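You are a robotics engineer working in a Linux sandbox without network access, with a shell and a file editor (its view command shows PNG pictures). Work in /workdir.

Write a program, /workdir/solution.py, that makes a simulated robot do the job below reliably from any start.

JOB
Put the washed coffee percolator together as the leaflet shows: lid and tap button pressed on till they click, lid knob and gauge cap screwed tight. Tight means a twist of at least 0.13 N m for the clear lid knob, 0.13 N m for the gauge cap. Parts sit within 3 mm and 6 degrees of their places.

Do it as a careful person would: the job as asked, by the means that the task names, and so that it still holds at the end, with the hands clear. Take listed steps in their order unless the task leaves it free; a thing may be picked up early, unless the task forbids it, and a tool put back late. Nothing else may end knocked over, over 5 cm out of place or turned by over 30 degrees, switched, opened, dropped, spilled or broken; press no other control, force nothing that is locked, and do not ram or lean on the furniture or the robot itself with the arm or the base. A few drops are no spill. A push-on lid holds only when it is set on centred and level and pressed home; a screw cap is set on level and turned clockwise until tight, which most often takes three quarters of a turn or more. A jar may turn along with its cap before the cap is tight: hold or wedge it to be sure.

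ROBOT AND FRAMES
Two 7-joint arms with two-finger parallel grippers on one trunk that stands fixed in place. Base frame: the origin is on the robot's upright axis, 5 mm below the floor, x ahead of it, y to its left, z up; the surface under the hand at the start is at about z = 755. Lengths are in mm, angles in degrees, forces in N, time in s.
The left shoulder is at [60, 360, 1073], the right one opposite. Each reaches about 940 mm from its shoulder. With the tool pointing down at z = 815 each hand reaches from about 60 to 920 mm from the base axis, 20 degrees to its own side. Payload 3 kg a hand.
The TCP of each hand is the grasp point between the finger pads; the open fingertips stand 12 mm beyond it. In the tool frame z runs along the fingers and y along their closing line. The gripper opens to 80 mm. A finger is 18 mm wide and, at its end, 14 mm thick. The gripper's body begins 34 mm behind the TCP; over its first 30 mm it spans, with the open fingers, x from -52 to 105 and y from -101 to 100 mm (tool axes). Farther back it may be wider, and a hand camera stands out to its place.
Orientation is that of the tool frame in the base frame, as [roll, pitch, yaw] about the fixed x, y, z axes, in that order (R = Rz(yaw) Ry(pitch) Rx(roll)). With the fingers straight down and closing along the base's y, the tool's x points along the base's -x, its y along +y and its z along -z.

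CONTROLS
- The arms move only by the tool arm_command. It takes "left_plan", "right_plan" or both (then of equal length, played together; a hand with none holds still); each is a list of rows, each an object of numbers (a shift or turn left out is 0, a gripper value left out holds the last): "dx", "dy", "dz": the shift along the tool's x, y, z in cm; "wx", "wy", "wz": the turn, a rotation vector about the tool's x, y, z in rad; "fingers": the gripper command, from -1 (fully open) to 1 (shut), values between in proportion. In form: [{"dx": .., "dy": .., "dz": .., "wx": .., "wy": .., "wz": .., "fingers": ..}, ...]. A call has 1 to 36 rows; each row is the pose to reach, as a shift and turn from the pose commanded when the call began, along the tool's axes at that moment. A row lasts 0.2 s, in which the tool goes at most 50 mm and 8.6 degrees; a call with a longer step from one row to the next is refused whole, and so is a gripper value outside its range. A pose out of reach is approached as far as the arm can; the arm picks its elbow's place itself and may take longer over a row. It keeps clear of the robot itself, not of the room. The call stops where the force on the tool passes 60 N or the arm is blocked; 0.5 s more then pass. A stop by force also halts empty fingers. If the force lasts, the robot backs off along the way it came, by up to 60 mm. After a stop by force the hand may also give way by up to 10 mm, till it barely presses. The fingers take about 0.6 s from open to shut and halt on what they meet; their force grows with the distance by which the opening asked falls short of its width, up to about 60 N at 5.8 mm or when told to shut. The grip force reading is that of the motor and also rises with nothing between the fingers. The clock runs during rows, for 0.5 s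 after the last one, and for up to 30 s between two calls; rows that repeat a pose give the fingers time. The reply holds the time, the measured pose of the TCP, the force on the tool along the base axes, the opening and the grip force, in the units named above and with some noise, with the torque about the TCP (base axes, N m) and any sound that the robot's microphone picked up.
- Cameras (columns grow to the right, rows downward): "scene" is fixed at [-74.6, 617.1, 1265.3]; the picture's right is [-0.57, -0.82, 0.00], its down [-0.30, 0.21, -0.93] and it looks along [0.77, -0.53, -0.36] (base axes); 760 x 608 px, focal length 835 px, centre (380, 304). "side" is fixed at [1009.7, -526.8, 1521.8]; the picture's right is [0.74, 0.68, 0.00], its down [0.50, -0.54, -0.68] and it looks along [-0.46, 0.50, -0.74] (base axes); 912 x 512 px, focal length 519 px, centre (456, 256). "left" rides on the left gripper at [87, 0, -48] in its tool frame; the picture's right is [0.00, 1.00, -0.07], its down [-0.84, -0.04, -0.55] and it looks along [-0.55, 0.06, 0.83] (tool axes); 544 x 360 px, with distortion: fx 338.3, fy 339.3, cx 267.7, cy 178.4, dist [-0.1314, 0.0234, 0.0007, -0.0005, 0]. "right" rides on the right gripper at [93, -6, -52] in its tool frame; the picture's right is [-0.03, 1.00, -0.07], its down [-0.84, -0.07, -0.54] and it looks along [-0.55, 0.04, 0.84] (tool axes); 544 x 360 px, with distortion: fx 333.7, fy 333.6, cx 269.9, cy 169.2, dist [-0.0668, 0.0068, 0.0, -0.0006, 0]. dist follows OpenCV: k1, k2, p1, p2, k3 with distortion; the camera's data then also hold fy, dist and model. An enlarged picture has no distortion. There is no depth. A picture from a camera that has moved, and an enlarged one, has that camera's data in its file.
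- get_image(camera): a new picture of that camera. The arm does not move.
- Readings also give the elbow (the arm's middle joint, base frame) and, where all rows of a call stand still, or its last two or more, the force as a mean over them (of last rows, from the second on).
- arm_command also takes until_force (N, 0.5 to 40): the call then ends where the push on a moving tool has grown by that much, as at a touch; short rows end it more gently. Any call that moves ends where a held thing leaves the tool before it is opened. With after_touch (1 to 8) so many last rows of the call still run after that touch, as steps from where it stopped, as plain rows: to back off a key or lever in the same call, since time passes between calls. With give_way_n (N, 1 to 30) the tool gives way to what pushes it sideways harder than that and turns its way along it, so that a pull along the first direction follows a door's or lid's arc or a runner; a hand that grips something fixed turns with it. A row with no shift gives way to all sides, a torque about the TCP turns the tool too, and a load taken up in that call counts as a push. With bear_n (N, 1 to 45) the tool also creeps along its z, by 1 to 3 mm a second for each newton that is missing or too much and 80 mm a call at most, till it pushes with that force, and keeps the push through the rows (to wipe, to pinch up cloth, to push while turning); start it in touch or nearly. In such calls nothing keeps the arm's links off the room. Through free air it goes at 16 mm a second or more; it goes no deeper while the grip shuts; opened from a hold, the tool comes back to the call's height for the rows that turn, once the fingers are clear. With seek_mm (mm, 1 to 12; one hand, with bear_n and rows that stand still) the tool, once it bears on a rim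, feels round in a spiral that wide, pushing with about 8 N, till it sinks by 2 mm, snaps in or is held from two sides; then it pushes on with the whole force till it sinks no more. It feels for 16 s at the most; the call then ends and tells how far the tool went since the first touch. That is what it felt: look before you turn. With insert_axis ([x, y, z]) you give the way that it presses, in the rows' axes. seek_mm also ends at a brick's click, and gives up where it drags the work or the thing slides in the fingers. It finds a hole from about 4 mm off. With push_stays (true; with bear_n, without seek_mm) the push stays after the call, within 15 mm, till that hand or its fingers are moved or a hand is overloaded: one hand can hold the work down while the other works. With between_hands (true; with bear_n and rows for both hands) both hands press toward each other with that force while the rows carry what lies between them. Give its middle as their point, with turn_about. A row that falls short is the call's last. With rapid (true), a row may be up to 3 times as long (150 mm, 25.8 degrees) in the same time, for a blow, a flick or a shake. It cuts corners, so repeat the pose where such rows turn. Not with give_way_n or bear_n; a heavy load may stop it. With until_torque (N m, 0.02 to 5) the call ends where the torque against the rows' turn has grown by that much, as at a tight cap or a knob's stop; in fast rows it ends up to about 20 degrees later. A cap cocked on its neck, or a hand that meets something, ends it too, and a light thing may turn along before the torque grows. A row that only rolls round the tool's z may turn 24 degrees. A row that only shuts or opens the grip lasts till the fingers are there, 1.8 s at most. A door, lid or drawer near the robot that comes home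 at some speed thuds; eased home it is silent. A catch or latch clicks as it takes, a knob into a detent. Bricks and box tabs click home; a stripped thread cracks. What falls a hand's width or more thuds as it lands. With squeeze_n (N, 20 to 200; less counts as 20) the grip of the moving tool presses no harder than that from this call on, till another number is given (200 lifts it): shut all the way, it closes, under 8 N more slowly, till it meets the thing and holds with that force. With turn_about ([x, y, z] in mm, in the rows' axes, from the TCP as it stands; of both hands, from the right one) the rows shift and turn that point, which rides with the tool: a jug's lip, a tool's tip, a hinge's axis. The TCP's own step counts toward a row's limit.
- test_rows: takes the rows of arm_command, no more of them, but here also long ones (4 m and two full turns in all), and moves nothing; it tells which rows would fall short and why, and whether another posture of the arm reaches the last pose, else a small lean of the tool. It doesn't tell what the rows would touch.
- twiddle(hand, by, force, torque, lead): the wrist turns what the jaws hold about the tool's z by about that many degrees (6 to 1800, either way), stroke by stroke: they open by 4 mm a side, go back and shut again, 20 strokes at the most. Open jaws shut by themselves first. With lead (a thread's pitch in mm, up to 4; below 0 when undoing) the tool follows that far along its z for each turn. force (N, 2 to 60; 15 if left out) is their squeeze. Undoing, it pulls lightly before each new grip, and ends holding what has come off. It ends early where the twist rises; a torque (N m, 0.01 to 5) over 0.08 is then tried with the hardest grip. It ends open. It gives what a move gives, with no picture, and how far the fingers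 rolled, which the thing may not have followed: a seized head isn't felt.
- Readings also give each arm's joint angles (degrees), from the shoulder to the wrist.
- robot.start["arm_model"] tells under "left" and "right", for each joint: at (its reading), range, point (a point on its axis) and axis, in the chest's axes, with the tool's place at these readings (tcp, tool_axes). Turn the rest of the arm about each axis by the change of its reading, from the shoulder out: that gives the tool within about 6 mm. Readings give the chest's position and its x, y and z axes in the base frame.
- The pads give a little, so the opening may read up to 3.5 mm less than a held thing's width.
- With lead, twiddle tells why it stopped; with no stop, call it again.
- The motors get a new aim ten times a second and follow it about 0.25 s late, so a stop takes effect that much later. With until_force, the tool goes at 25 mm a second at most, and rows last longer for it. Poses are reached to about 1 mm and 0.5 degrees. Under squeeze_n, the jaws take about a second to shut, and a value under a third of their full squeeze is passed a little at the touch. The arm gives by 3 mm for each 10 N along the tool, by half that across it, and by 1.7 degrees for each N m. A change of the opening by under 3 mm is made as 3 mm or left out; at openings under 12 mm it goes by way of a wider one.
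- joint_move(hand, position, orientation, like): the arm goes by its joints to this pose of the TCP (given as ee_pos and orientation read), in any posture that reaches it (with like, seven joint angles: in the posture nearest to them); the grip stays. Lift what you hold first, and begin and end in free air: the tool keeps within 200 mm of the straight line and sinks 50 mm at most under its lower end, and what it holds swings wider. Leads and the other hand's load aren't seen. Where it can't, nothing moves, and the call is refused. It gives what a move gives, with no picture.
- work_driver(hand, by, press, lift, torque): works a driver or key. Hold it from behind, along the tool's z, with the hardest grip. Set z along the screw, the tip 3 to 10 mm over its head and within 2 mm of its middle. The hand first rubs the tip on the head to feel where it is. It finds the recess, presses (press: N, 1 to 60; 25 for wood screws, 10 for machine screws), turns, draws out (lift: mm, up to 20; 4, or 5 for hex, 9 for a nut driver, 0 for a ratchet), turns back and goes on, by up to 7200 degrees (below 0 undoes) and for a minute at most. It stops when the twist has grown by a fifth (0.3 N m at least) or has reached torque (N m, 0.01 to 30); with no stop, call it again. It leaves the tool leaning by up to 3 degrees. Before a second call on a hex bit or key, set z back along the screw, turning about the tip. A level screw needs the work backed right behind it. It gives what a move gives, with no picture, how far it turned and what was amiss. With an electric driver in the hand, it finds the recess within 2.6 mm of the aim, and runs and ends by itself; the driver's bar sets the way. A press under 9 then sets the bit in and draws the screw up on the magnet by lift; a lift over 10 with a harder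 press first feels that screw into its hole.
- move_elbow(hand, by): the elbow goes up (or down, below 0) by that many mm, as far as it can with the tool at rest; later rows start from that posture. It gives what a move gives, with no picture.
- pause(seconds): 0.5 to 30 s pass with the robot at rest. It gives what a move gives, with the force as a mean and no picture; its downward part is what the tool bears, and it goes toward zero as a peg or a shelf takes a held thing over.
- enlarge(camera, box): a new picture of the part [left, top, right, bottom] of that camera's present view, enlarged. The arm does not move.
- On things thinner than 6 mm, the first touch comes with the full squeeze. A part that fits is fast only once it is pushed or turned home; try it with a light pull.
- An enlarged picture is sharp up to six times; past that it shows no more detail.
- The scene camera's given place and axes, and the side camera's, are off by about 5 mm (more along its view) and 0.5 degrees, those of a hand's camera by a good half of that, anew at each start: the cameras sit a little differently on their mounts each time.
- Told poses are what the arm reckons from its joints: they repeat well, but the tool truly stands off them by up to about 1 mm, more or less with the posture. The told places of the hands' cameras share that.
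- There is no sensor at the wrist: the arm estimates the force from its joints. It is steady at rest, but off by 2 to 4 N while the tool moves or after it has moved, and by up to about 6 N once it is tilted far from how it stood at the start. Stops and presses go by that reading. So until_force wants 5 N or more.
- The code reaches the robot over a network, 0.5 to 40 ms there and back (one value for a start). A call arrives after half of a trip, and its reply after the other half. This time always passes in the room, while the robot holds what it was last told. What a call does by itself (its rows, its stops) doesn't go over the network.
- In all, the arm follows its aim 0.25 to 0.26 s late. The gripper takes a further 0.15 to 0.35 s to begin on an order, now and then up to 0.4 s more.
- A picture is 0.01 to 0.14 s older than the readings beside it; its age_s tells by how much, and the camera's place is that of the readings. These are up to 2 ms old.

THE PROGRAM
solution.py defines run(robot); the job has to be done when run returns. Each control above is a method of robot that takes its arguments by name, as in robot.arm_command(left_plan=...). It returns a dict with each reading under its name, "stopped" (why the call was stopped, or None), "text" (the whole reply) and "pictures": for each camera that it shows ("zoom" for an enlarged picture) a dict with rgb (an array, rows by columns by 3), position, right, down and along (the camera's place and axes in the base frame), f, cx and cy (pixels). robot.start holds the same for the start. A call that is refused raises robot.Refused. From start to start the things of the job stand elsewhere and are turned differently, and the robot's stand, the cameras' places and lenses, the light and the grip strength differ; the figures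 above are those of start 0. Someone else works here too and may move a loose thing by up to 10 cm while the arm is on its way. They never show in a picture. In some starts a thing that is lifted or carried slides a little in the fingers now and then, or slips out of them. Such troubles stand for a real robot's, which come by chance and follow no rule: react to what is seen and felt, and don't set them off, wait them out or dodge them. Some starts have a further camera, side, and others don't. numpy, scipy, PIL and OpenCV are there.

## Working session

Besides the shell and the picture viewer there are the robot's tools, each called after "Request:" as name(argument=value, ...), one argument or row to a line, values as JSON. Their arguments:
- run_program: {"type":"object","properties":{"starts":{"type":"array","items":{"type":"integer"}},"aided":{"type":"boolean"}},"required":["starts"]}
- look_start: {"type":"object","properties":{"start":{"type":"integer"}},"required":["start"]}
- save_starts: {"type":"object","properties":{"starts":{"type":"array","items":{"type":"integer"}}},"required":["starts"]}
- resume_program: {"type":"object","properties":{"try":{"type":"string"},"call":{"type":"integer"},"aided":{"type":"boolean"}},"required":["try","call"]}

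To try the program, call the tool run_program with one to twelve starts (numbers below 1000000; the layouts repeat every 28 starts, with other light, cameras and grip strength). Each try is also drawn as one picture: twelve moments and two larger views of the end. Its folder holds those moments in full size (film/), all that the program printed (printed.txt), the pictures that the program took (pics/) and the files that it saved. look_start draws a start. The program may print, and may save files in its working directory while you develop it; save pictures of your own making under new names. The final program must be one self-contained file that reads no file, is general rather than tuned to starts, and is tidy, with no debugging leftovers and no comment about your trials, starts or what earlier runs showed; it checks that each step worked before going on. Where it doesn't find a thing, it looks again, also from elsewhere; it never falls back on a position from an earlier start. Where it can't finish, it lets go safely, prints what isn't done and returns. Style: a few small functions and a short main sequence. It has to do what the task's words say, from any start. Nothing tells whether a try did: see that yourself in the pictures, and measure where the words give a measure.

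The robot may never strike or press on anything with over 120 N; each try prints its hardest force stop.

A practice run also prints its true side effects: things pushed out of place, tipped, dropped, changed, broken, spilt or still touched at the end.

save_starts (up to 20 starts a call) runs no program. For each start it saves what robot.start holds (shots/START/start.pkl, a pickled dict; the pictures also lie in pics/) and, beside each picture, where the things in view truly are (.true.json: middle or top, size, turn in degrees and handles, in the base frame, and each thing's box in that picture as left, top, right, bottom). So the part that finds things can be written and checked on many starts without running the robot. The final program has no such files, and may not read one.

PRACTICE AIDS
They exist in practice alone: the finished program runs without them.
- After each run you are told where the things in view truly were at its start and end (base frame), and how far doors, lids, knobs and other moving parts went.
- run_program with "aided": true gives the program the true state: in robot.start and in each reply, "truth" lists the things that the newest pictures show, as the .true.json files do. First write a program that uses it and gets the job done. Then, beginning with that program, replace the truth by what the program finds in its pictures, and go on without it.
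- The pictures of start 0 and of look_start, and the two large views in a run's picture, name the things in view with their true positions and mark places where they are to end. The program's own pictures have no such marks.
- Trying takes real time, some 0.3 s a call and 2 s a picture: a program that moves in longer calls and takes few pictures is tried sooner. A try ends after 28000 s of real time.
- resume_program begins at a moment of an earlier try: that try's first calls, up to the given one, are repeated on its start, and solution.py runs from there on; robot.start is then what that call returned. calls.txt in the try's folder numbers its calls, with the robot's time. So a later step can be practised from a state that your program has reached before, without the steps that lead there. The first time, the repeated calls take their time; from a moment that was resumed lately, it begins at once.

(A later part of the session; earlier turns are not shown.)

```bash
cd /workdir && cat src/d_hand.py src/e_bench.py
```

```text
# ------------------------------------------------------------------ hands

# A part in the fingers: its pose in the tool's frame, and the pose that it was taken from.
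Load = namedtuple("Load", "part held taken")


class Hand:
    """One arm with its gripper and camera."""

    def __init__(self, robot, side):
        self.robot, self.side, self.sign = robot, side, 1 if side == "left" else -1
        self.shoulder = robot.start["chest position"] + np.array(robot.start["arm_model"][side]["point"][0])
        self.mount, self.bias, self.way, self.load = np.eye(4), np.zeros(3), [], None
        self.sounds, self.sag, self.failures = [], 0, 0
        self.note(robot.start)
        self.lens = robot.start["pictures"][side]
        self.camera = inv(self.pose) @ camera_pose(self.lens)

    def note(self, reply):
        axes = Rotation.from_euler("xyz", reply[self.side + "_orientation"], degrees=True).as_matrix()
        self.pose = frame(reply[self.side + "_ee_pos"] + self.bias, axes)
        self.at = self.pose[:3, 3]
        self.width = reply[self.side + "_gripper_width"]
        self.force, self.torque = reply[self.side + "_force"][2], reply[self.side + "_ft_torque"][2]
        self.sounds.append(str(reply.get("heard")))
        self.reply = reply
        return reply

    def angles(self, pose):
        """Yaw, lean and roll of a tool pose, with the yaw in the range that the wrist can roll through."""
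        axes, easy = pose[:3, :3] @ FINGERS_DOWN, self.easy_yaw(pose)
        lean, roll = bearing([norm(axes[2, 1:]), axes[2, 0]]), bearing(axes[2, :0:-1])
        return np.array([easy + wrap(bearing(axes[:, 0]) - easy), lean, roll])

    def easy_yaw(self, pose):
        return bearing(pose[:3, 3] - self.shoulder) - 45 * self.sign

    def stretch(self, pose):
        """By how much a tool pose lies beyond the arm's easy reach."""
        wrist = apply(inv(pose), self.shoulder) + 207 * UP
        return np.hypot(np.hypot(*wrist[:2]) - 88, wrist[2]) - 695

    def forearm(self, pose):
        """The wrist's middle and the forearm's direction at a tool pose, with the elbow up."""
        top, fingers = apply(pose, -207 * UP), pose[:3, 2]
        span = top - self.shoulder
        along = turn((np.degrees(np.arccos(min(norm(span) / 800, 1))) + 7) * unit(np.cross(UP, span))) @ unit(span)
        return top - 88 * unit(along - fingers * (along @ fingers)), along

    def command(self, rows, **options):
        try:
            return self.note(self.robot.arm_command(**{self.side + "_plan": rows}, **options))
        except self.robot.Refused as refusal:
            raise Trouble(refusal) from refusal

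    def rows(self, poses):
        moves = [inv(self.pose) @ pose for pose in poses]
        values = [[*m[:3, 3] / 10, *Rotation.from_matrix(m[:3, :3]).as_rotvec()] for m in moves]
        return [dict(zip(("dx", "dy", "dz", "wx", "wy", "wz"), row)) for row in np.round(values, 5).tolist()]

    def line(self, goals, step):
        """Poses about step mm and a row's turn apart, in lines through the goals that bend to stay within reach."""
        stops, poses = [np.r_[pose[:3, 3], self.angles(pose)] for pose in (self.pose, *goals)], []
        for start, end in zip(stops, stops[1:]):
            length, swing = norm((end - start).reshape(2, 3), axis=1)
            count = int(max(length / step, swing / 7.5, (length + 3 * swing) / 48)) + 1
            poses += [frame(p[:3], attitude(*p[3:])) for p in np.linspace(start, end, count + 1)[1:]]
        limit = max(-10, *map(self.stretch, (self.pose, *goals)))
        return [shifted(pose, max(0, self.stretch(pose) - limit) * unit(self.shoulder - pose[:3, 3])) for pose in poses]

    def move(self, *goals, step=40):
        """Go through the goals and come to rest."""
        poses = self.line(goals, step) + [goals[-1]] * 2
        for row in range(0, len(poses), 36):
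            stopped = self.command(self.rows(poses[row:row + 36]))["stopped"]
            if stopped or norm(poses[:row + 36][-1][:3, 3] - self.at) > 8:
                self.failures += 1
                raise Trouble(stopped or f"the {self.side} hand fell short")

    def unwind(self, goal):
        """Go to a goal by the joints, if the arm is caught at their limits."""
        angles = Rotation.from_matrix(goal[:3, :3]).as_euler("xyz", degrees=True)
        if "out of reach" in self.reply["text"]:
            with suppress(self.robot.Refused):
                self.note(self.robot.joint_move(hand=self.side, position=goal[:3, 3].tolist(), orientation=angles.tolist(),
                                                like=self.robot.start[self.side + "_joint angles"]))

    def settle(self, goal):
        for _ in range(3):
            if norm(goal[:3, 3] - self.at) > .35:
                self.move(goal, step=20)

    def feel(self, goal):
        """Go slowly to a goal; tells whether a touch ended the move."""
        return bool(self.command(self.rows(self.line([goal], 3 + norm(goal[:3, 3] - self.at) / 40)),
                                 until_force=6)["stopped"])

    def reach(self, goal, name):
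        """Go slowly down to a goal that should be free; a first stop may be noise."""
        touched = self.feel(goal) and self.feel(goal)
        need(self.at[2] < goal[2, 3] + 4, f"something is in the way of the {name}")
        self.settle(shifted(goal, touched * (self.at[2] + 1 - goal[2, 3]) * UP))

    def twist(self, by, step, sink=0, **options):
        """Roll clockwise about the fingers, sinking by so many mm; tells whether a torque ended the move."""
        shares = np.linspace(0, 1, int(abs(by) / step) + 2)[1:]
        rows = [{"wz": float(np.radians(by) * share), "dz": float(sink / 10 * share)} for share in shares]
        return "torque" in str(self.command(rows, **options)["stopped"])

    def bear(self, force, shift=CENTRE, **options):
        """Push straight down, while shifting. The arm gives as it pushes, and then aims lower than it stands."""
        self.sag = 8 + .75 * force
        rows = self.rows([shifted(self.pose, share * shift) for share in np.linspace(-.4, 1, 15).clip(0)])
        self.command(rows, bear_n=force, insert_axis=(-self.pose[2, :3]).tolist(), **options)

    def leave(self):
        """Go back up the way that the hand came down."""
        if self.sag:
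            self.command(self.rows([shifted(self.pose, self.sag * UP)] * 3))
            self.sag = 0
        way, self.way = [pose for pose in self.way[1:] if pose[2, 3] > self.at[2] + 1], []
        if way:
            self.move(shifted(self.pose, min(25, way[0][2, 3] - self.at[2]) * UP), *way, step=30)

    def open(self, width):
        self.command([{"fingers": float(np.clip(1 - width / 40, -1, 1))}] * 2)

    def shut(self, squeeze):
        self.command([{"fingers": 1}] * 2, squeeze_n=squeeze)

    def aimed(self, target, inward, lean, distance, off=(0, 0)):
        """A tool pose within reach whose camera has target at that distance, off its axis by (right, down)."""
        sight = apply(self.camera, distance * unit(np.array([*off, 1])))
        for more in range(0, 45, 3):
            axes = attitude(-self.sign * inward, lean + more / 2)
            pose = frame(target - axes @ sight + 2 * more * unit(self.shoulder - target), axes)
            if self.stretch(pose) < 0:
                break
        return pose

    def zoom(self, middle, half):
        """A picture of part of the view; its middle and half its size are shares of the whole."""
        middle = np.clip(middle, half, 1 - half)
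        box = np.rint([(middle + way * half) * self.lens["rgb"].shape[1::-1] for way in (-1, 1)]).astype(int)
        return View(self.robot.enlarge(camera=self.side, box=box.ravel().tolist())["pictures"]["zoom"], self)

    def mask_fingers(self, *views):
        finger = block((-10, 10), (0, 20), (-34, 12)) + self.width / 2 * Y
        for view, side in product(views, (-1, 1)):
            view.cover(apply(self.pose, finger * [1, side, 1]))

    def look(self, target=None, radius=0):
        """A picture of everything in view, or of the ball round target."""
        if target is None:
            return self.zoom([.5, .5], .5)
        lens, spot = self.lens, apply(inv(self.pose @ self.camera @ self.mount), target)
        size, depth = lens["rgb"].shape[1::-1], max(spot[2], 1)
        ray = np.clip(spot[:2] / depth, -1, 1)
        pixel = [lens["cx"], lens["cy"]] + lens["f"] * ray * (1 + lens.get("dist", [0])[0] * ray @ ray)
        return self.zoom(pixel / size, np.clip(lens["f"] * radius / depth / size[1], 1 / 12, .5))


# ------------------------------------------------------------------ the work place

class Bench:
    """The hands, and what is known of the pot, the loose parts and what stands round them."""

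    def __init__(self, robot):
        self.hands = [Hand(robot, side) for side in ("left", "right")]
        self.pot, self.top, self.middle, self.leaflet, self.trays = frame([650, 0, 755]), RIM, None, None, []
        self.fitted, self.brought, self.loose, self.snags, self.surveys = [], None, {}, [], 0

    @property
    def scale(self):
        return norm(self.pot[:3, 0])

    def place(self, part, height):
        return self.pot @ frame(part.site + height * UP, turn(bearing(part.site) * UP))

    def percolator(self):
        """Clouds of points on the outside of the percolator, as far as it is built."""
        return ([apply(self.pot, cloud) for cloud in POT]
                + [apply(self.place(part, part.seat), part.shape.cloud) for part in self.fitted[5:]])

    def surroundings(self, but=None):
        """Points on the leaflet, the trays' rims, the loose parts and whatever the fingers have run into."""
        edges = [widened(corners, by) for corners in self.trays for by in (0, -9)]
        rims = [np.linspace(a, b, 60) for corners in edges for a, b in zip(corners, np.roll(corners, 1, 0))]
        loose = [apply(pose, shape.cloud) for shape, pose in self.loose.items() if shape is not but]
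        return np.vstack([self.leaflet, *rims, *loose, *self.snags])

    def obstacles(self, but=None):
        return np.vstack([*self.percolator(), self.surroundings(but)])

    def ground(self, spots):
        """The height of the table or the tray under each spot."""
        return self.pot[2, 3] + 4.7 * np.any([within(widened(corners, 9), spots) for corners in self.trays], 0)

    def likely(self, spots):
        """How likely a part is at each spot: less so round the trays than on and between them."""
        return np.where(within(np.vstack(self.trays), spots), 1, .4)

    def inset(self, spot):
        """How far a spot lies inside the part of the table that the trays span."""
        return cv2.pointPolygonTest(cv2.convexHull(np.float32(np.vstack(self.trays)[:, :2])), spot[:2].tolist(), True)

    def parked(self, hand):
        return hand.aimed(apply(self.pot, 170 * UP), 55, 15, 480)

    def park(self, but=None):
        """Take the hands out of the way, with their cameras on the pot."""
        for hand in sorted(self.hands, key=lambda hand: -hand.at[2]):
            if hand is not but and norm(self.parked(hand)[:3, 3] - hand.at) > 10:
                hand.move(self.parked(hand))

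    def other(self, hand):
        return self.hands[hand is self.hands[0]]

    def enter(self, hand, way):
        """Bring a hand to the upper end of a way down, with the other hand making room if it is idle."""
        other = self.other(hand)
        lack = 350 - min((other.at[1] - pose[1, 3]) * other.sign for pose in way)
        if lack > 60 and not other.way:
            other.move(shifted(other.pose, lack * other.sign * Y))
        hand.move(shifted(hand.pose, max(0, way[-1][2, 3] - hand.at[2]) * UP), way[-1])
        hand.way = way


def find_pot(bench):
    """Find the pot from afar."""
    for x, y in (380, 230), (470, 280), (320, 280):
        for hand in bench.hands:
            hand.move(frame([x, y * hand.sign, 1250], attitude(-28 * hand.sign, 7)))
        views = [hand.look() for hand in bench.hands]
        pot, spots = frame(axes=bench.pot[:3, :3]), grid(range(350, 900, 5), range(-280, 281, 5), range(720, 785, 6))
        scores = sweep(views, BODY if bench.top is RIM else COVER, pot, spots).mean(0)
        bench.pot, found = fit(views, bench.top, shifted(pot, spots[scores.argmax()]), [6, 6, 6])
        if found.mean() > .3:
            return views
    raise Trouble("the pot is not to be seen")


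def calibrate(bench):
    """Learn from the pot's rim how the cameras sit on the hands, and the pot's exact place and size."""
    rim, pots, views = apply(bench.pot, RIM.middle), [], []

    def unknowns(x):
        pot = frame(rim + 10 * x[:3], np.eye(3) * (1 + .03 * x[3])) @ frame(-RIM.middle)
        return pot, frame(3 * x[4:7], turn(.4 * x[7:]))

    def scene(x):
        pot, mount = unknowns(x)
        return [(view, RIM, inv(view.given @ mount) @ pot) for view in views if view.hand is hand]

    bench.park()
    for hand in bench.hands:
        for aim in ((-20, 0, 230), (20, 30, 220), (30, 0, 300, (.3 * hand.sign, -.2)), (30, -12, 180),
                    (90, 0, 230, (-.25 * hand.sign, 0))):
            hand.move(hand.aimed(rim, *aim))
            views.append(hand.look(rim, 115))
        bench.park()
        views.append(hand.look(rim - 40 * UP, 150))
        x, found = adjust(scene, np.zeros(10), 10)
        need(found.mean() > .45, "the pot's rim does not show well")
        pot, hand.mount = unknowns(x)
        pots.append(pot)
    bench.pot = np.mean(pots, 0)
    for hand, pot in zip(bench.hands, pots):
        hand.bias = apply(bench.pot, RIM.middle) - apply(pot, RIM.middle)
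        hand.note(hand.reply)
    return views


def find_front(bench, views):
    """Turn the pot's frame so that the tap and the gauge lie where the views show them."""
    turns = np.array([turn(angle * UP) for angle in np.arange(0, 360, .5)])
    scores = sum(sweep(views, shape, bench.pot, turns @ bench.pot[:3, :3] @ site).mean(0)
                 for shape, site in ((GAUGE, AT_GAUGE), (TAP, AT_TAP)))
    bench.pot = bench.pot @ frame(axes=turns[scores.argmax()])


def check_pot(bench):
    """Park the hands and see where the pot stands now."""
    for _ in range(2):
        bench.park()
        views = [hand.look(apply(bench.pot, 150 * UP), 150) for hand in bench.hands]
        fits = {top: fit(views, top, bench.pot, [4, 4, 0]) for top in (RIM, COVER)}
        top = max(fits, key=lambda top: fits[top][1].mean())
        if fits[top][1].mean() > .3:
            bench.pot, bench.top = fits[top][0], top
            return find_front(bench, views)
        find_pot(bench)
    raise Trouble("the pot does not show well")


def find_leaflet(bench, views):
    """Find the leaflet's stand, which overhangs the table behind the pot, by its front edge."""
    edge, spots = grid([0], range(-170, 171, 10), [0], [0], [1], [0], [0]), grid(range(70, 330), [0], [151])
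    poses = [frame(bench.pot[:3, 3], turn(angle * UP)) for angle in np.arange(-14, 14, .5)]
    scores = np.array([np.mean([view.match(edge, pose, spots) for view in views], 0) for pose in poses])
    pose, spot = np.unravel_index(scores.argmax(), scores.shape)
    bench.leaflet = apply(shifted(poses[pose], spots[spot]), LEAFLET)


def find_trays(bench, views):
    """Find the corners of the green trays' rims."""
    corner = bench.middle + [-360, -560, 14]
    spots = corner + 2 * grid(range(380), range(560), [0])
    green = np.sort([view.colours(spots) @ GREEN for view in views], 0)[-2].reshape(380, -1)
    mask = cv2.morphologyEx(np.uint8(green > .6 * np.percentile(green, 90)), cv2.MORPH_OPEN, np.ones((5, 5)))
    mask = cv2.morphologyEx(mask, cv2.MORPH_CLOSE, np.ones((45, 1)), borderValue=0)
    patches = cv2.findContours(mask, cv2.RETR_EXTERNAL, cv2.CHAIN_APPROX_SIMPLE)[0]
    bench.trays = [corner + cv2.boxPoints(cv2.minAreaRect(patch)) @ [2 * Y, 2 * X]
                   for patch in patches if cv2.contourArea(patch) > 9000]


def rate(stations, shape, pose, shifts):
    """How well a shape shows from the two stations that see it best, for each shift of its pose."""
    scores = np.sort([sweep(views, shape, pose, shifts).max(0) for views in stations], 0)[-2:].mean(0)
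    if shape in TINTS:
        spots = shifts[:, None] + apply(pose, shape.middle + 9 * np.array([X, Y, -X, -Y]))
        tint = np.max([view.colours(spots).mean(1) @ TINTS[shape] for views in stations for view in views], 0)
        scores *= tint.clip(.3, 1)
    return scores


def rate_alone(stations, shape, pose, shifts):
    """The same, less what also shows beyond the shape's ends, as the long edges of trays and tables do."""
    beyond = min(shape.height + 12, 145) * pose[:3, 2]
    scores = rate(stations, shape, pose, np.vstack([shifts, shifts + beyond, shifts - beyond])).reshape(3, -1)
    return scores[0] - scores[1:].max(0).clip(0) * (tilt(pose) > 45)


def search(bench, stations, shape, tilts):
    """The best place for a shape that rests at one of these tilts, with its score."""
    long, candidates, corners = shape.height > 100, [], np.vstack(bench.trays)[:, :2]
    low, high = corners.min(0) - [60, 110], corners.max(0) + [70, 110]
    for slant in tilts:
        lying = slant % 180 > 0
        coarse = [views[:1] if lying and long else views[1:] for views in stations]
        pitch = 4 if lying and long else 2
        spots = grid(*map(np.arange, low, high, [pitch] * 2), [0])
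        spots[:, 2] = bench.ground(spots)
        for swing in range(0, 360, 5 if long else 24) if lying else [0]:
            axes = bench.scale * turn(swing * UP) @ turn(slant * Y)
            pose = frame(-axes @ shape.middle * [1, 1, 0] - (shape.cloud @ axes[2]).min() * UP, axes)
            if lying and not swing:
                middles = spots + apply(pose, shape.middle)
                spots = spots[np.max([views[0].colours(middles) @ GREEN for views in stations], 0) < .07]
            near = spots[np.argsort(rate(coarse, shape, pose, spots) * bench.likely(spots))[-100:]]
            scores = rate_alone(coarse, shape, pose, near) * bench.likely(near)
            candidates += [(scores[i], shifted(pose, near[i])) for i in peaks(scores, near, 2 if lying else 5)]
    results = [(0, None)]
    for _, pose in sorted(candidates, key=first)[-20:]:
        views = [view for views in stations for view in views[1:] if view.shown(apply(pose, shape.cloud)) > .2]
        if views:
            pose, found = fit_resting(views, shape, pose, 1.5, bench.ground(pose[:3, 3]))
            score = rate_alone([views[1:] for views in stations], shape, pose, CENTRE[None])[0]
            results.append((score * found.max() * bench.likely(apply(pose, shape.middle)), pose))
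    return max(results, key=first)


def survey(bench, wanted):
    """Look over both sides of the table, from new places each time, and find the loose things."""
    stations = []
    ahead, aside, inward = [(0, 235, 10), (-50, 250, 35), (40, 130, -10), (20, 320, 20)][bench.surveys % 4]
    bench.surveys += 1
    bench.park()
    for hand in bench.hands:
        for aim in (inward, -10, 520), (inward + 70, -8, 450):
            hand.move(hand.aimed(bench.middle + [ahead, aside * hand.sign, 0], *aim))
            stations.append([hand.look(), *map(hand.zoom, grid([.275, .725], [.275, .725]), [.275] * 4)])
            hand.mask_fingers(*stations[-1])
        bench.park()
    views = sum(stations, [])
    for view, cloud in product(views, [*bench.percolator(), bench.leaflet]):
        view.cover(cloud)
    if len(bench.trays) < 2:
        find_trays(bench, [station[0] for station in stations])
        need(len(bench.trays) > 1, "the trays are not to be seen")
    socket, bench.loose = bench.loose.get(SOCKET), {}
    for shape in LID, STEM, BASKET, SPREADER, TUBE, BUTTON, KNOB, COLLAR, CAP, SOCKET, SPRING:
        if any(part.shape is shape for part in bench.fitted):
            continue
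        score, pose = (1, socket) if shape is SOCKET and socket is not None else search(bench, stations, shape, [0])
        if shape is wanted.shape and score < .2:
            score, pose = max((score, pose), search(bench, stations, shape, wanted.tilts), key=first)
        if score > .045:
            bench.loose[shape] = pose
            for view in views:
                view.cover(apply(pose, shape.cloud))
```

```bash
cd /workdir && cat src/a_geo.py src/b_shapes.py src/c_vis.py
```

```text
"""Put a coffee percolator together.

Every part is a solid of revolution, so it is found by laying its outline on the edges in the
hand cameras' pictures. Lengths are in mm, for a percolator of nominal size; angles in degrees.
"""
import re
from collections import namedtuple
from contextlib import suppress
from copy import copy
from functools import cached_property, lru_cache, partial
from itertools import product
from operator import itemgetter

import cv2
import numpy as np
from scipy.spatial import Delaunay, KDTree
from scipy.spatial.distance import cdist
from scipy.spatial.transform import Rotation

X, Y, UP = np.eye(3)
FINGERS_DOWN = np.diag([-1., 1, -1])
norm = np.linalg.norm
inv = np.linalg.inv
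first = itemgetter(0)


class Trouble(Exception):
    """A step did not work."""


def need(condition, otherwise):
    if not condition:
        raise Trouble(otherwise)


# ------------------------------------------------------------------ geometry

def unit(v):
    return v / (norm(v, axis=-1, keepdims=True) + 1e-12)


def turn(vector):
    return Rotation.from_rotvec(vector, degrees=True).as_matrix()


def heading(angle):
    return turn(angle * UP) @ X


def bearing(v):
    return np.degrees(np.arctan2(v[1], v[0]))


def wrap(angle):
    return (angle + 180) % 360 - 180


def frame(at=(0, 0, 0), axes=np.eye(3)):
    pose = np.eye(4)
    pose[:3, :3], pose[:3, 3] = axes, at
    return pose


def apply(pose, points):
    return points @ pose[:3, :3].T + pose[:3, 3]


def shifted(pose, by):
    return frame(by) @ pose


def grid(*axes):
    return np.stack(np.meshgrid(*axes, indexing="ij"), -1).reshape(-1, len(axes)).astype(float)


def block(*spans):
    """Points that fill a box."""
    return grid(*[np.linspace(low, high, int(high - low) // 6 + 2) for low, high in spans])


def widened(corners, by):
    return corners + by * unit(corners - corners.mean(0))


def within(corners, spots):
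    """Which spots lie inside the corners, seen from above."""
    return Delaunay(corners[:, :2]).find_simplex(spots[..., :2]) >= 0


def between(a, b):
    """The least turn that brings direction a to direction b."""
    return turn(unit(np.cross(a, b)) * np.degrees(np.arccos(np.clip(unit(a) @ unit(b), -1, 1))))


def tilt(pose):
    return np.degrees(np.arccos(np.clip(unit(pose[:3, 2])[2], -1, 1)))


def flipped(shape, pose):
    """The pose turned end over end."""
    return pose @ frame(2 * shape.middle, turn(180 * X))


def attitude(yaw, lean=0, roll=0):
    """Tool axes: fingers down, swung by lean away from the camera's side, then turned by yaw."""
    return Rotation.from_euler("ZYX", [yaw, -lean, roll], degrees=True).as_matrix() @ FINGERS_DOWN


class Shape:
    """A solid of revolution: its (radius, height) profile, and the corners that show as rings.

    lit marks rings whose inside is brighter (1) or darker (-1) than their outside.
    Above the height clear, the solid hides nothing.
    """

    def __init__(self, profile, rings, lit=None, clear=np.inf):
        self.profile, self.rings, self.lit = np.array(profile, float), rings, lit or {}
        self.radius, self.height = self.profile.max(0)
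        self.low = self.profile[:, 1].min()
        self.middle = UP * (self.low + self.height) / 2
        self.solid = np.zeros((int(8 * (self.height - self.low)) + 34, int(8 * self.radius) + 18), np.uint8)
        cv2.fillPoly(self.solid, [np.int32(8 * (self.profile.clip(0, [np.inf, clear]) - [0, self.low - 2]) + .5)], 1)
        self.solid = cv2.erode(self.solid, np.ones((3, 3)))
        skin = np.vstack([np.linspace(a, b, int(norm(b - a) / 8) + 1, endpoint=False)
                          for a, b in zip(self.profile, self.profile[1:])])
        self.cloud = np.array([(r * np.cos(a), r * np.sin(a), z) for r, z in skin
                               for a in np.linspace(0, 2 * np.pi, int(r) + 8)])

    def inside(self, points):
        row = np.clip(8 * (points[..., 2] - self.low + 2) + .5, 0, self.solid.shape[0] - 1)
        col = np.clip(8 * np.hypot(points[..., 0], points[..., 1]) + .5, 0, self.solid.shape[1] - 1)
        return self.solid[row.astype(int), col.astype(int)] > 0

    def outline(self, eye, step):
        """The edges seen from eye, about step radians apart, as rows of point, tangent and lit."""
        sight = eye - self.middle
        rows = self.edges(round(np.arcsin(unit(sight)[2]) * 30) / 30, 1.1 ** round(np.log(norm(sight)) / np.log(1.1)),
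                          step)
        spin = turn(bearing(sight) * UP).T
        return np.hstack([rows[:, :3] @ spin, rows[:, 3:6] @ spin, rows[:, 6:]])

    @lru_cache(5000)
    def edges(self, elevation, distance, step):
        eye, rows = self.middle + distance * (np.cos(elevation) * X + np.sin(elevation) * UP), []

        def add(r, z, a, tangent, lit=0):
            rows.append(np.column_stack(np.broadcast_arrays(r * np.cos(a), r * np.sin(a), z, *tangent, lit)))

        for i in self.rings:
            r, z = self.profile[i]
            a = np.linspace(0, 2 * np.pi, int(np.clip(6.3 * r / step / distance, 8, 90)), endpoint=False)
            add(r, z, a, (-np.sin(a), np.cos(a), 0), self.lit.get(i, 0))
        for (r0, z0), (r1, z1) in zip(self.profile, self.profile[1:]):
            slope = (r1 - r0) / max(z1 - z0, 1e-6)
            cosine = (r0 + slope * (eye[2] - z0)) / eye[0]
            if z1 > z0 and np.hypot(r1 - r0, z1 - z0) > 2.5 and abs(cosine) < 1:
                n = int(np.clip((z1 - z0) * np.cos(elevation) / step / distance, 1, 40))
                z = z0 + (z1 - z0) * (np.arange(n) + .5) / n
                for a in np.arccos(cosine) * np.array([-1, 1]):
                    add(r0 + slope * (z - z0), z, a, (slope * np.cos(a), slope * np.sin(a), 1))
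        rows = np.vstack(rows)
        depth = np.arange(.7, 3 * self.radius, .8)[:, None]
        return rows[~self.inside(rows[:, None, :3] + unit(eye - rows[:, None, :3]) * depth).any(1)]
# ------------------------------------------------------------------ the percolator

RIM = Shape([(67.9, 208.6), (65.3, 208.6)], [0, 1], {0: 1, 1: -1})
BODY = Shape([(0, 45), (67.9, 45), (67.9, 208.6), (65.3, 208.6), (65.3, 50), (0, 50)], [2])
SOCKET = Shape([(0, 0), (10, 0), (10, 19), (6.3, 19), (6.3, 1), (0, 1)], [1, 2, 3])
GAUGE = Shape([(0, 153.7), (12.5, 153.7), (12.5, 171.3), (9.6, 171.3), (9.6, 178.1), (8.8, 179), (6.5, 177.6),
               (6.5, 155), (0, 155)], [1, 2, 3, 4, 6])
TAP = Shape([(0, 28), (5.5, 28), (11.6, 44), (11.6, 73.7), (6.8, 73.7), (6.8, 82), (5.4, 83.5), (0, 83.5)],
            [1, 3, 4, 5, 6])
STEM = Shape([(0, 0), (17.5, 0), (19.4, 1.4), (19.4, 7.3), (4.9, 15.1), (4.9, 63.7), (9.7, 67.5), (9.7, 69.5),
              (4.9, 69.5), (4.9, 158.8), (2.8, 160.9), (0, 160.9)], [2, 7, 10])
SPRING = Shape([(0, 0), (8.5, 0), (8.5, 18.6), (0, 18.6)], [1, 2])
COLLAR = Shape([(0, 0), (13.5, 0), (13.4, 9.6), (6.5, 9.6), (5.6, 8.6), (5.6, .5), (0, .5)], [1, 2, 3, 4])
BASKET = Shape([(0, 0), (50.5, .5), (50.5, 41.6), (48, 41.6), (48, 2.8), (8.6, 2.8), (8.6, 42), (5.7, 42),
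                (5.7, 3), (0, 3)], [1, 2, 3, 5, 6, 7])
SPREADER = Shape([(0, 0), (52.3, 0), (52.3, 2.8), (10.5, 2.8), (10.5, 17.4), (5.7, 17.4), (5.7, 1), (0, 1)],
                 [1, 2, 3, 4, 5])
LID = Shape([(0, 0), (64.8, 0), (64.8, 7.4), (70.8, 7.4), (70.8, 10.2), (20.1, 11.6), (20.1, 25.3), (14.4, 25.3),
             (14.4, 32.5), (11.6, 33.4), (11.6, 20), (0, 20)], [3, 4, 5, 6, 7, 8, 9])
KNOB = Shape([(0, 0), (17.8, 0), (18.2, 9.3), (15, 9.3), (18.3, 9.3), (18.5, 17.9), (17.6, 21), (15.9, 23.8),
              (12.8, 26.4), (9, 28.2), (0, 29.3)], [1, 2, 3], clear=9.3)
TUBE = Shape([(0, 0), (5.8, 0), (5.8, 131), (4.8, 132), (0, 132)], [1, 2, 3])
CAP = Shape([(0, 0), (13.4, 0), (13.4, 23.3), (13.1, 25.6), (11.7, 27.1), (0, 27.1)], [1, 3, 4])
BUTTON = Shape([(0, 0), (12.6, 0), (12.6, 19.4), (0, 22.3)], [1, 2])


COVER = Shape(LID.profile + [0, 201.4], LID.rings)
GREEN, TINTS = (-.5, 1, -.5), {BUTTON: (5, -5, 0), COLLAR: (5, 0, -5)}

# The pot's frame has its origin on the table and its x axis toward the tap.
CENTRE, AT_GAUGE, AT_TAP, HANDLE = np.zeros(3), 97.4 * heading(42.8), 113 * X, 97.3
POT = [Shape([(76, 0), (76, 50), (68, 50), (68, 208.6), (65, 208.6)], []).cloud,
       *[block((68, 100), (-28, 28), (171, 182)) @ turn(side * UP) for side in (-HANDLE, HANDLE)],
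       np.vstack([TAP.cloud + AT_TAP, block((76, 105), (-9, 9), (45, 65))]),
       np.vstack([GAUGE.cloud + AT_GAUGE, SPRING.cloud + .8 * AT_GAUGE + 152 * UP]),
       np.vstack([BUTTON.cloud + share * AT_GAUGE + 51 * UP for share in (.8, 1)])]
LEAFLET = grid([0], range(-230, 231, 10), range(-16, 330, 8))
LEAFLET[:, 0] = .53 * LEAFLET[:, 2].clip(0)

# grip: the grasp point's height over the part's base, and width: the part's width there. site and mark: where on
# the pot it goes, and what shows that place. mouth, rest and seat: the heights of its base as it meets the pot, when
# it is set on, and when it is home. fastened: whether it is pressed or screwed home. tilts: how it may lie.
Part = namedtuple("Part", "name shape grip width site mark mouth rest seat fastened tilts")
PARTS = [Part("pump stem", STEM, 151, 10, CENTRE, RIM, 209, 45, 45, False, (96, 90, 82, 73)),
         Part("basket spring", SPRING, 16, 17, CENTRE, RIM, 206, 114.5, 114.5, False, (90,)),
         Part("brass collar", COLLAR, 13, 27, CENTRE, RIM, 206, 134, 134, False, (90,)),
         Part("coffee basket", BASKET, 42, 17, CENTRE, RIM, 206, 144, 144, False, (90,)),
         Part("spreader plate", SPREADER, 17, 21, CENTRE, RIM, 206, 186, 186, False, ()),
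         Part("lid", LID, 25, 41, CENTRE, RIM, 209, 202.3, 201, True, ()),
         Part("lid knob", KNOB, 15, 37, CENTRE, COVER, 234, 233.6, 226.7, True, (90, 180)),
         Part("gauge tube", TUBE, 126, 12, AT_GAUGE, GAUGE, 179, 68, 60.5, False, (90, 85)),
         Part("gauge cap", CAP, 23, 27, AT_GAUGE, GAUGE, 193, 177.5, 171.3, True, (90, 180)),
         Part("tap button", BUTTON, 18, 25, AT_TAP, TAP, 84, 75.5, 73.7, True, (90, 180))]

# ------------------------------------------------------------------ seeing

class View:
    """A hand camera's picture with its colour gradients."""

    def __init__(self, picture, hand):
        self.rgb, self.f, self.hand = picture["rgb"], picture["f"], hand
        self.centre, self.size = np.array([picture["cx"], picture["cy"]]) - .5, np.array(self.rgb.shape[1::-1])
        self.given = camera_pose(picture)
        smooth = cv2.GaussianBlur(22 * np.sqrt(np.float32(self.rgb) + 30), (0, 0), 1)
        self.gx, self.gy = (cv2.Sobel(smooth, -1, dx, 1 - dx) / 8 for dx in (1, 0))
        self.noise = max(.25, np.percentile(np.sqrt((self.gx ** 2 + self.gy ** 2).sum(2)), 25))
        self.open = np.pad(np.ones(self.size[::-1] - 6, np.uint8), 3)

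    @property
    def camera(self):
        """The transform from the base frame to the camera's."""
        return inv(shifted(self.given @ self.hand.mount, self.hand.bias))

    def pixels(self, points):
        """Where points, given in the camera's frame, show."""
        return self.centre + self.f * points[..., :2] / np.maximum(points[..., 2:], 1)

    def index(self, pixels):
        return tuple(np.clip(pixels[..., k] + .5, 0, self.size[k] - 1).astype(int) for k in (1, 0))

    def shown(self, points):
        """The share of these points of the base frame that can be seen."""
        return self.open[self.index(self.pixels(apply(self.camera, points)))].mean()

    def cover(self, points):
        """Leave out the part of the picture that a known thing fills."""
        hull = cv2.convexHull(np.int32(self.pixels(apply(self.camera, points)).clip(-9999, 9999)))
        cv2.polylines(cv2.fillConvexPoly(self.open, hull, 0), [hull], True, 0, 7)

    def colours(self, points):
        """The shares of red, green and blue at points of the base frame; zero where they do not show."""
        index = self.index(self.pixels(apply(self.camera, points)))
        rgb = cv2.blur(self.rgb, (3, 3))[index] + 8.
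        return rgb / rgb.sum(-1, keepdims=True) * self.open[index][..., None]

    def outline(self, shape, pose, spacing=5):
        """The edge rows of a shape at pose, in the camera's frame, spacing pixels apart."""
        return shape.outline(inv(pose)[:3, 3], spacing / self.f)

    def trace(self, rows, pose):
        """Pixels and normals of edge rows."""
        pixels = self.pixels(apply(pose, rows[:, :3]))
        along = self.pixels(apply(pose, rows[:, :3] + .1 * rows[:, 3:6])) - pixels
        return pixels, unit(along)[:, ::-1] * [1, -1]

    def strength(self, across, along):
        """How surely, from 0 to 1, there is an edge with these gradients across and along it."""
        aligned = np.clip((across ** 2 - 3 * along ** 2) / (across ** 2 + along ** 2 + 1e-6), 0, 1)
        return aligned * across ** 2 / (across ** 2 + 9 * self.noise ** 2) * np.sqrt(across / (across + 4))

    def edges(self, pixels, normals, lit, reach):
        """Offsets and strengths of the edges met along each normal."""
        steps = np.arange(-reach, reach + .1, .5)
        spots = np.float32(pixels[:, None] + steps[:, None] * normals[:, None])
        gx, gy = (cv2.remap(g, spots, None, cv2.INTER_CUBIC) for g in (self.gx, self.gy))
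        nx, ny = normals.T[:, :, None, None]
        slope = gx * nx + gy * ny
        across, along = norm(slope, axis=2), norm(gx * ny - gy * nx, axis=2)[:, 1:-1]
        before, here, after = across[:, :-2], across[:, 1:-1], across[:, 2:]
        peak = (here > before) & (here >= after) & (slope.sum(2)[:, 1:-1] * lit[:, None] >= 0)
        offset = steps[1:-1] + peak * .25 * (before - after) / np.minimum(before - 2 * here + after, -1e-6)
        return offset, peak * self.strength(here, along)

    @cached_property
    def ridges(self):
        """For 12 normals, how much more each pixel is an edge than its surroundings are."""
        slopes = [norm(self.gx * nx + self.gy * ny, axis=2) for nx, ny, _ in map(heading, range(0, 180, 15))]
        maps = [self.strength(slopes[k], slopes[k - 6]) for k in range(12)]
        return np.float16([cv2.GaussianBlur(m, (0, 0), .8) - cv2.GaussianBlur(m, (0, 0), 12) for m in maps])

    def match(self, rows, pose, shifts):
        """How well edge rows lie on the picture's edges, for each shift of their pose in the base frame."""
        camera = self.camera
        normals = self.trace(rows, camera @ pose)[1]
        row, col = self.index(self.pixels(apply(camera @ pose, rows[:, :3]) + (shifts @ camera[:3, :3].T)[:, None]))
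        ridges = np.float32(self.ridges[np.rint(bearing(normals.T) / 15).astype(int) % 12, row, col])
        return (ridges * self.open[row, col]).mean(1)


def camera_pose(picture):
    return frame(picture["position"], np.column_stack([picture[k] for k in ("right", "down", "along")]))


def sweep(views, shape, pose, shifts):
    """How well a shape shows in each view, for each shift of its pose."""
    scores = np.zeros((len(views), len(shifts)))
    tiles = shifts[:, :2] // 100 @ [1000, 1]
    for tile in np.unique(tiles):
        group = shifts[tiles == tile]
        there = shifted(pose, group.mean(0))
        for view, score in zip(views, scores):
            if view.shown(group + apply(pose, shape.middle)) or view.shown(apply(there, shape.cloud[::9])):
                rows = view.outline(shape, view.camera @ there, 3)
                score[tiles == tile] = view.match(rows[::len(rows) // 90 + 1], there, group - group.mean(0))
    return scores


def peaks(scores, spots, count, apart=15):
    """The indices of the best spots that lie apart from each other."""
    scores, best = scores.copy(), []
    for _ in range(count):
        best.append(scores.argmax())
        scores[norm(spots - spots[best[-1]], axis=1) < apart] = -9
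    return best


def adjust(scene, x, slack):
    """Lay outlines on the pictures' edges, starting up to about slack pixels off.

    scene(x) lists (view, shape, pose in the camera's frame) for the unknowns x, each expected
    within about 1 of zero. Returns x and, for each entry, the share of its outline that is found.
    """
    count = len(x)
    for step, blur in enumerate(np.geomspace(slack, .7, 9)):
        entries = scene(x)
        if step % 4 == 0:
            outlines = [view.outline(shape, pose) for view, shape, pose in entries]
        nudged = [scene(x + dx) for dx in 1e-3 * np.eye(count)]
        terms = []
        for i, ((view, _, pose), rows) in enumerate(zip(entries, outlines)):
            pixels, normals = view.trace(rows, pose)
            offset, strength = view.edges(pixels, normals, rows[:, 6], round(3 * blur) + 2)
            moved = np.array([view.pixels(apply(other[i][2], rows[:, :3])) for other in nudged])
            shown = view.open[view.index(pixels)]
            terms.append((offset, strength * shown[:, None], 1e3 * ((moved - pixels) * normals).sum(2).T,
                          shown, np.full(len(rows), i)))
        offset, strength, rate, shown, entry = map(np.concatenate, zip(*terms))
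        dx = np.zeros(count)
        for _ in range(6):
            pull = strength * np.exp(-.5 * ((offset - (rate @ dx)[:, None]) / blur) ** 2)
            total = pull.sum(1)
            found = total / (total + .15)
            weighted = rate.T * found / (4 * blur ** 2)
            aim = (pull * offset).sum(1) / (total + 1e-9)
            dx = np.linalg.solve(weighted @ rate + np.eye(count), weighted @ aim - x)
        x = x + dx
    return x, np.bincount(entry, found) / np.maximum(np.bincount(entry, shown), 10)


def fit(views, shape, pose, freedom, about=None):
    """Find a shape near a pose. freedom: the likely shifts and turns, in the frame about."""
    about = frame(apply(pose, shape.middle)) if about is None else about
    basis = np.diag(np.pad(freedom, (0, 6 - len(freedom))))[np.flatnonzero(freedom)]
    cameras, local = [view.camera for view in views], inv(about) @ pose

    def placed(x):
        move = x @ basis
        return about @ frame(move[:3], turn(move[3:])) @ local

    trials = grid(*[np.linspace(-3, 3, 2 * min(int(4 * f), 12) + 1) * f * (f >= .25) for f in freedom[:3]])
    starts = trials @ np.linalg.pinv(basis)[:3]
    scores = sweep(views, shape, pose, trials @ about[:3, :3].T).mean(0) * (1 - .03 * (starts ** 2).sum(1))
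    x, found = adjust(lambda x: [(v, shape, c @ placed(x)) for v, c in zip(views, cameras)], starts[scores.argmax()], 4)
    return placed(x), found


def fit_resting(views, shape, pose, spread, ground):
    """Find a part near a pose: resting on the ground, unless it shows clearly better otherwise."""
    seen, found = fit(views, shape, pose, [spread, spread, 2.5, 4, 4, 4])
    lying = 45 < tilt(pose) < 135
    if not lying:
        pose = frame(pose[:3, 3], between(pose[:3, 2], pose[:3, 2] * UP) @ pose[:3, :3])
    pose = shifted(pose, (ground - apply(pose, shape.cloud)[:, 2].min()) * UP)
    resting, shown = fit(views, shape, pose, [spread, spread, .2 if lying else .5, lying, lying, 4 * lying])
    return (resting, shown) if shown.mean() > .82 * found.mean() else (seen, found)
```

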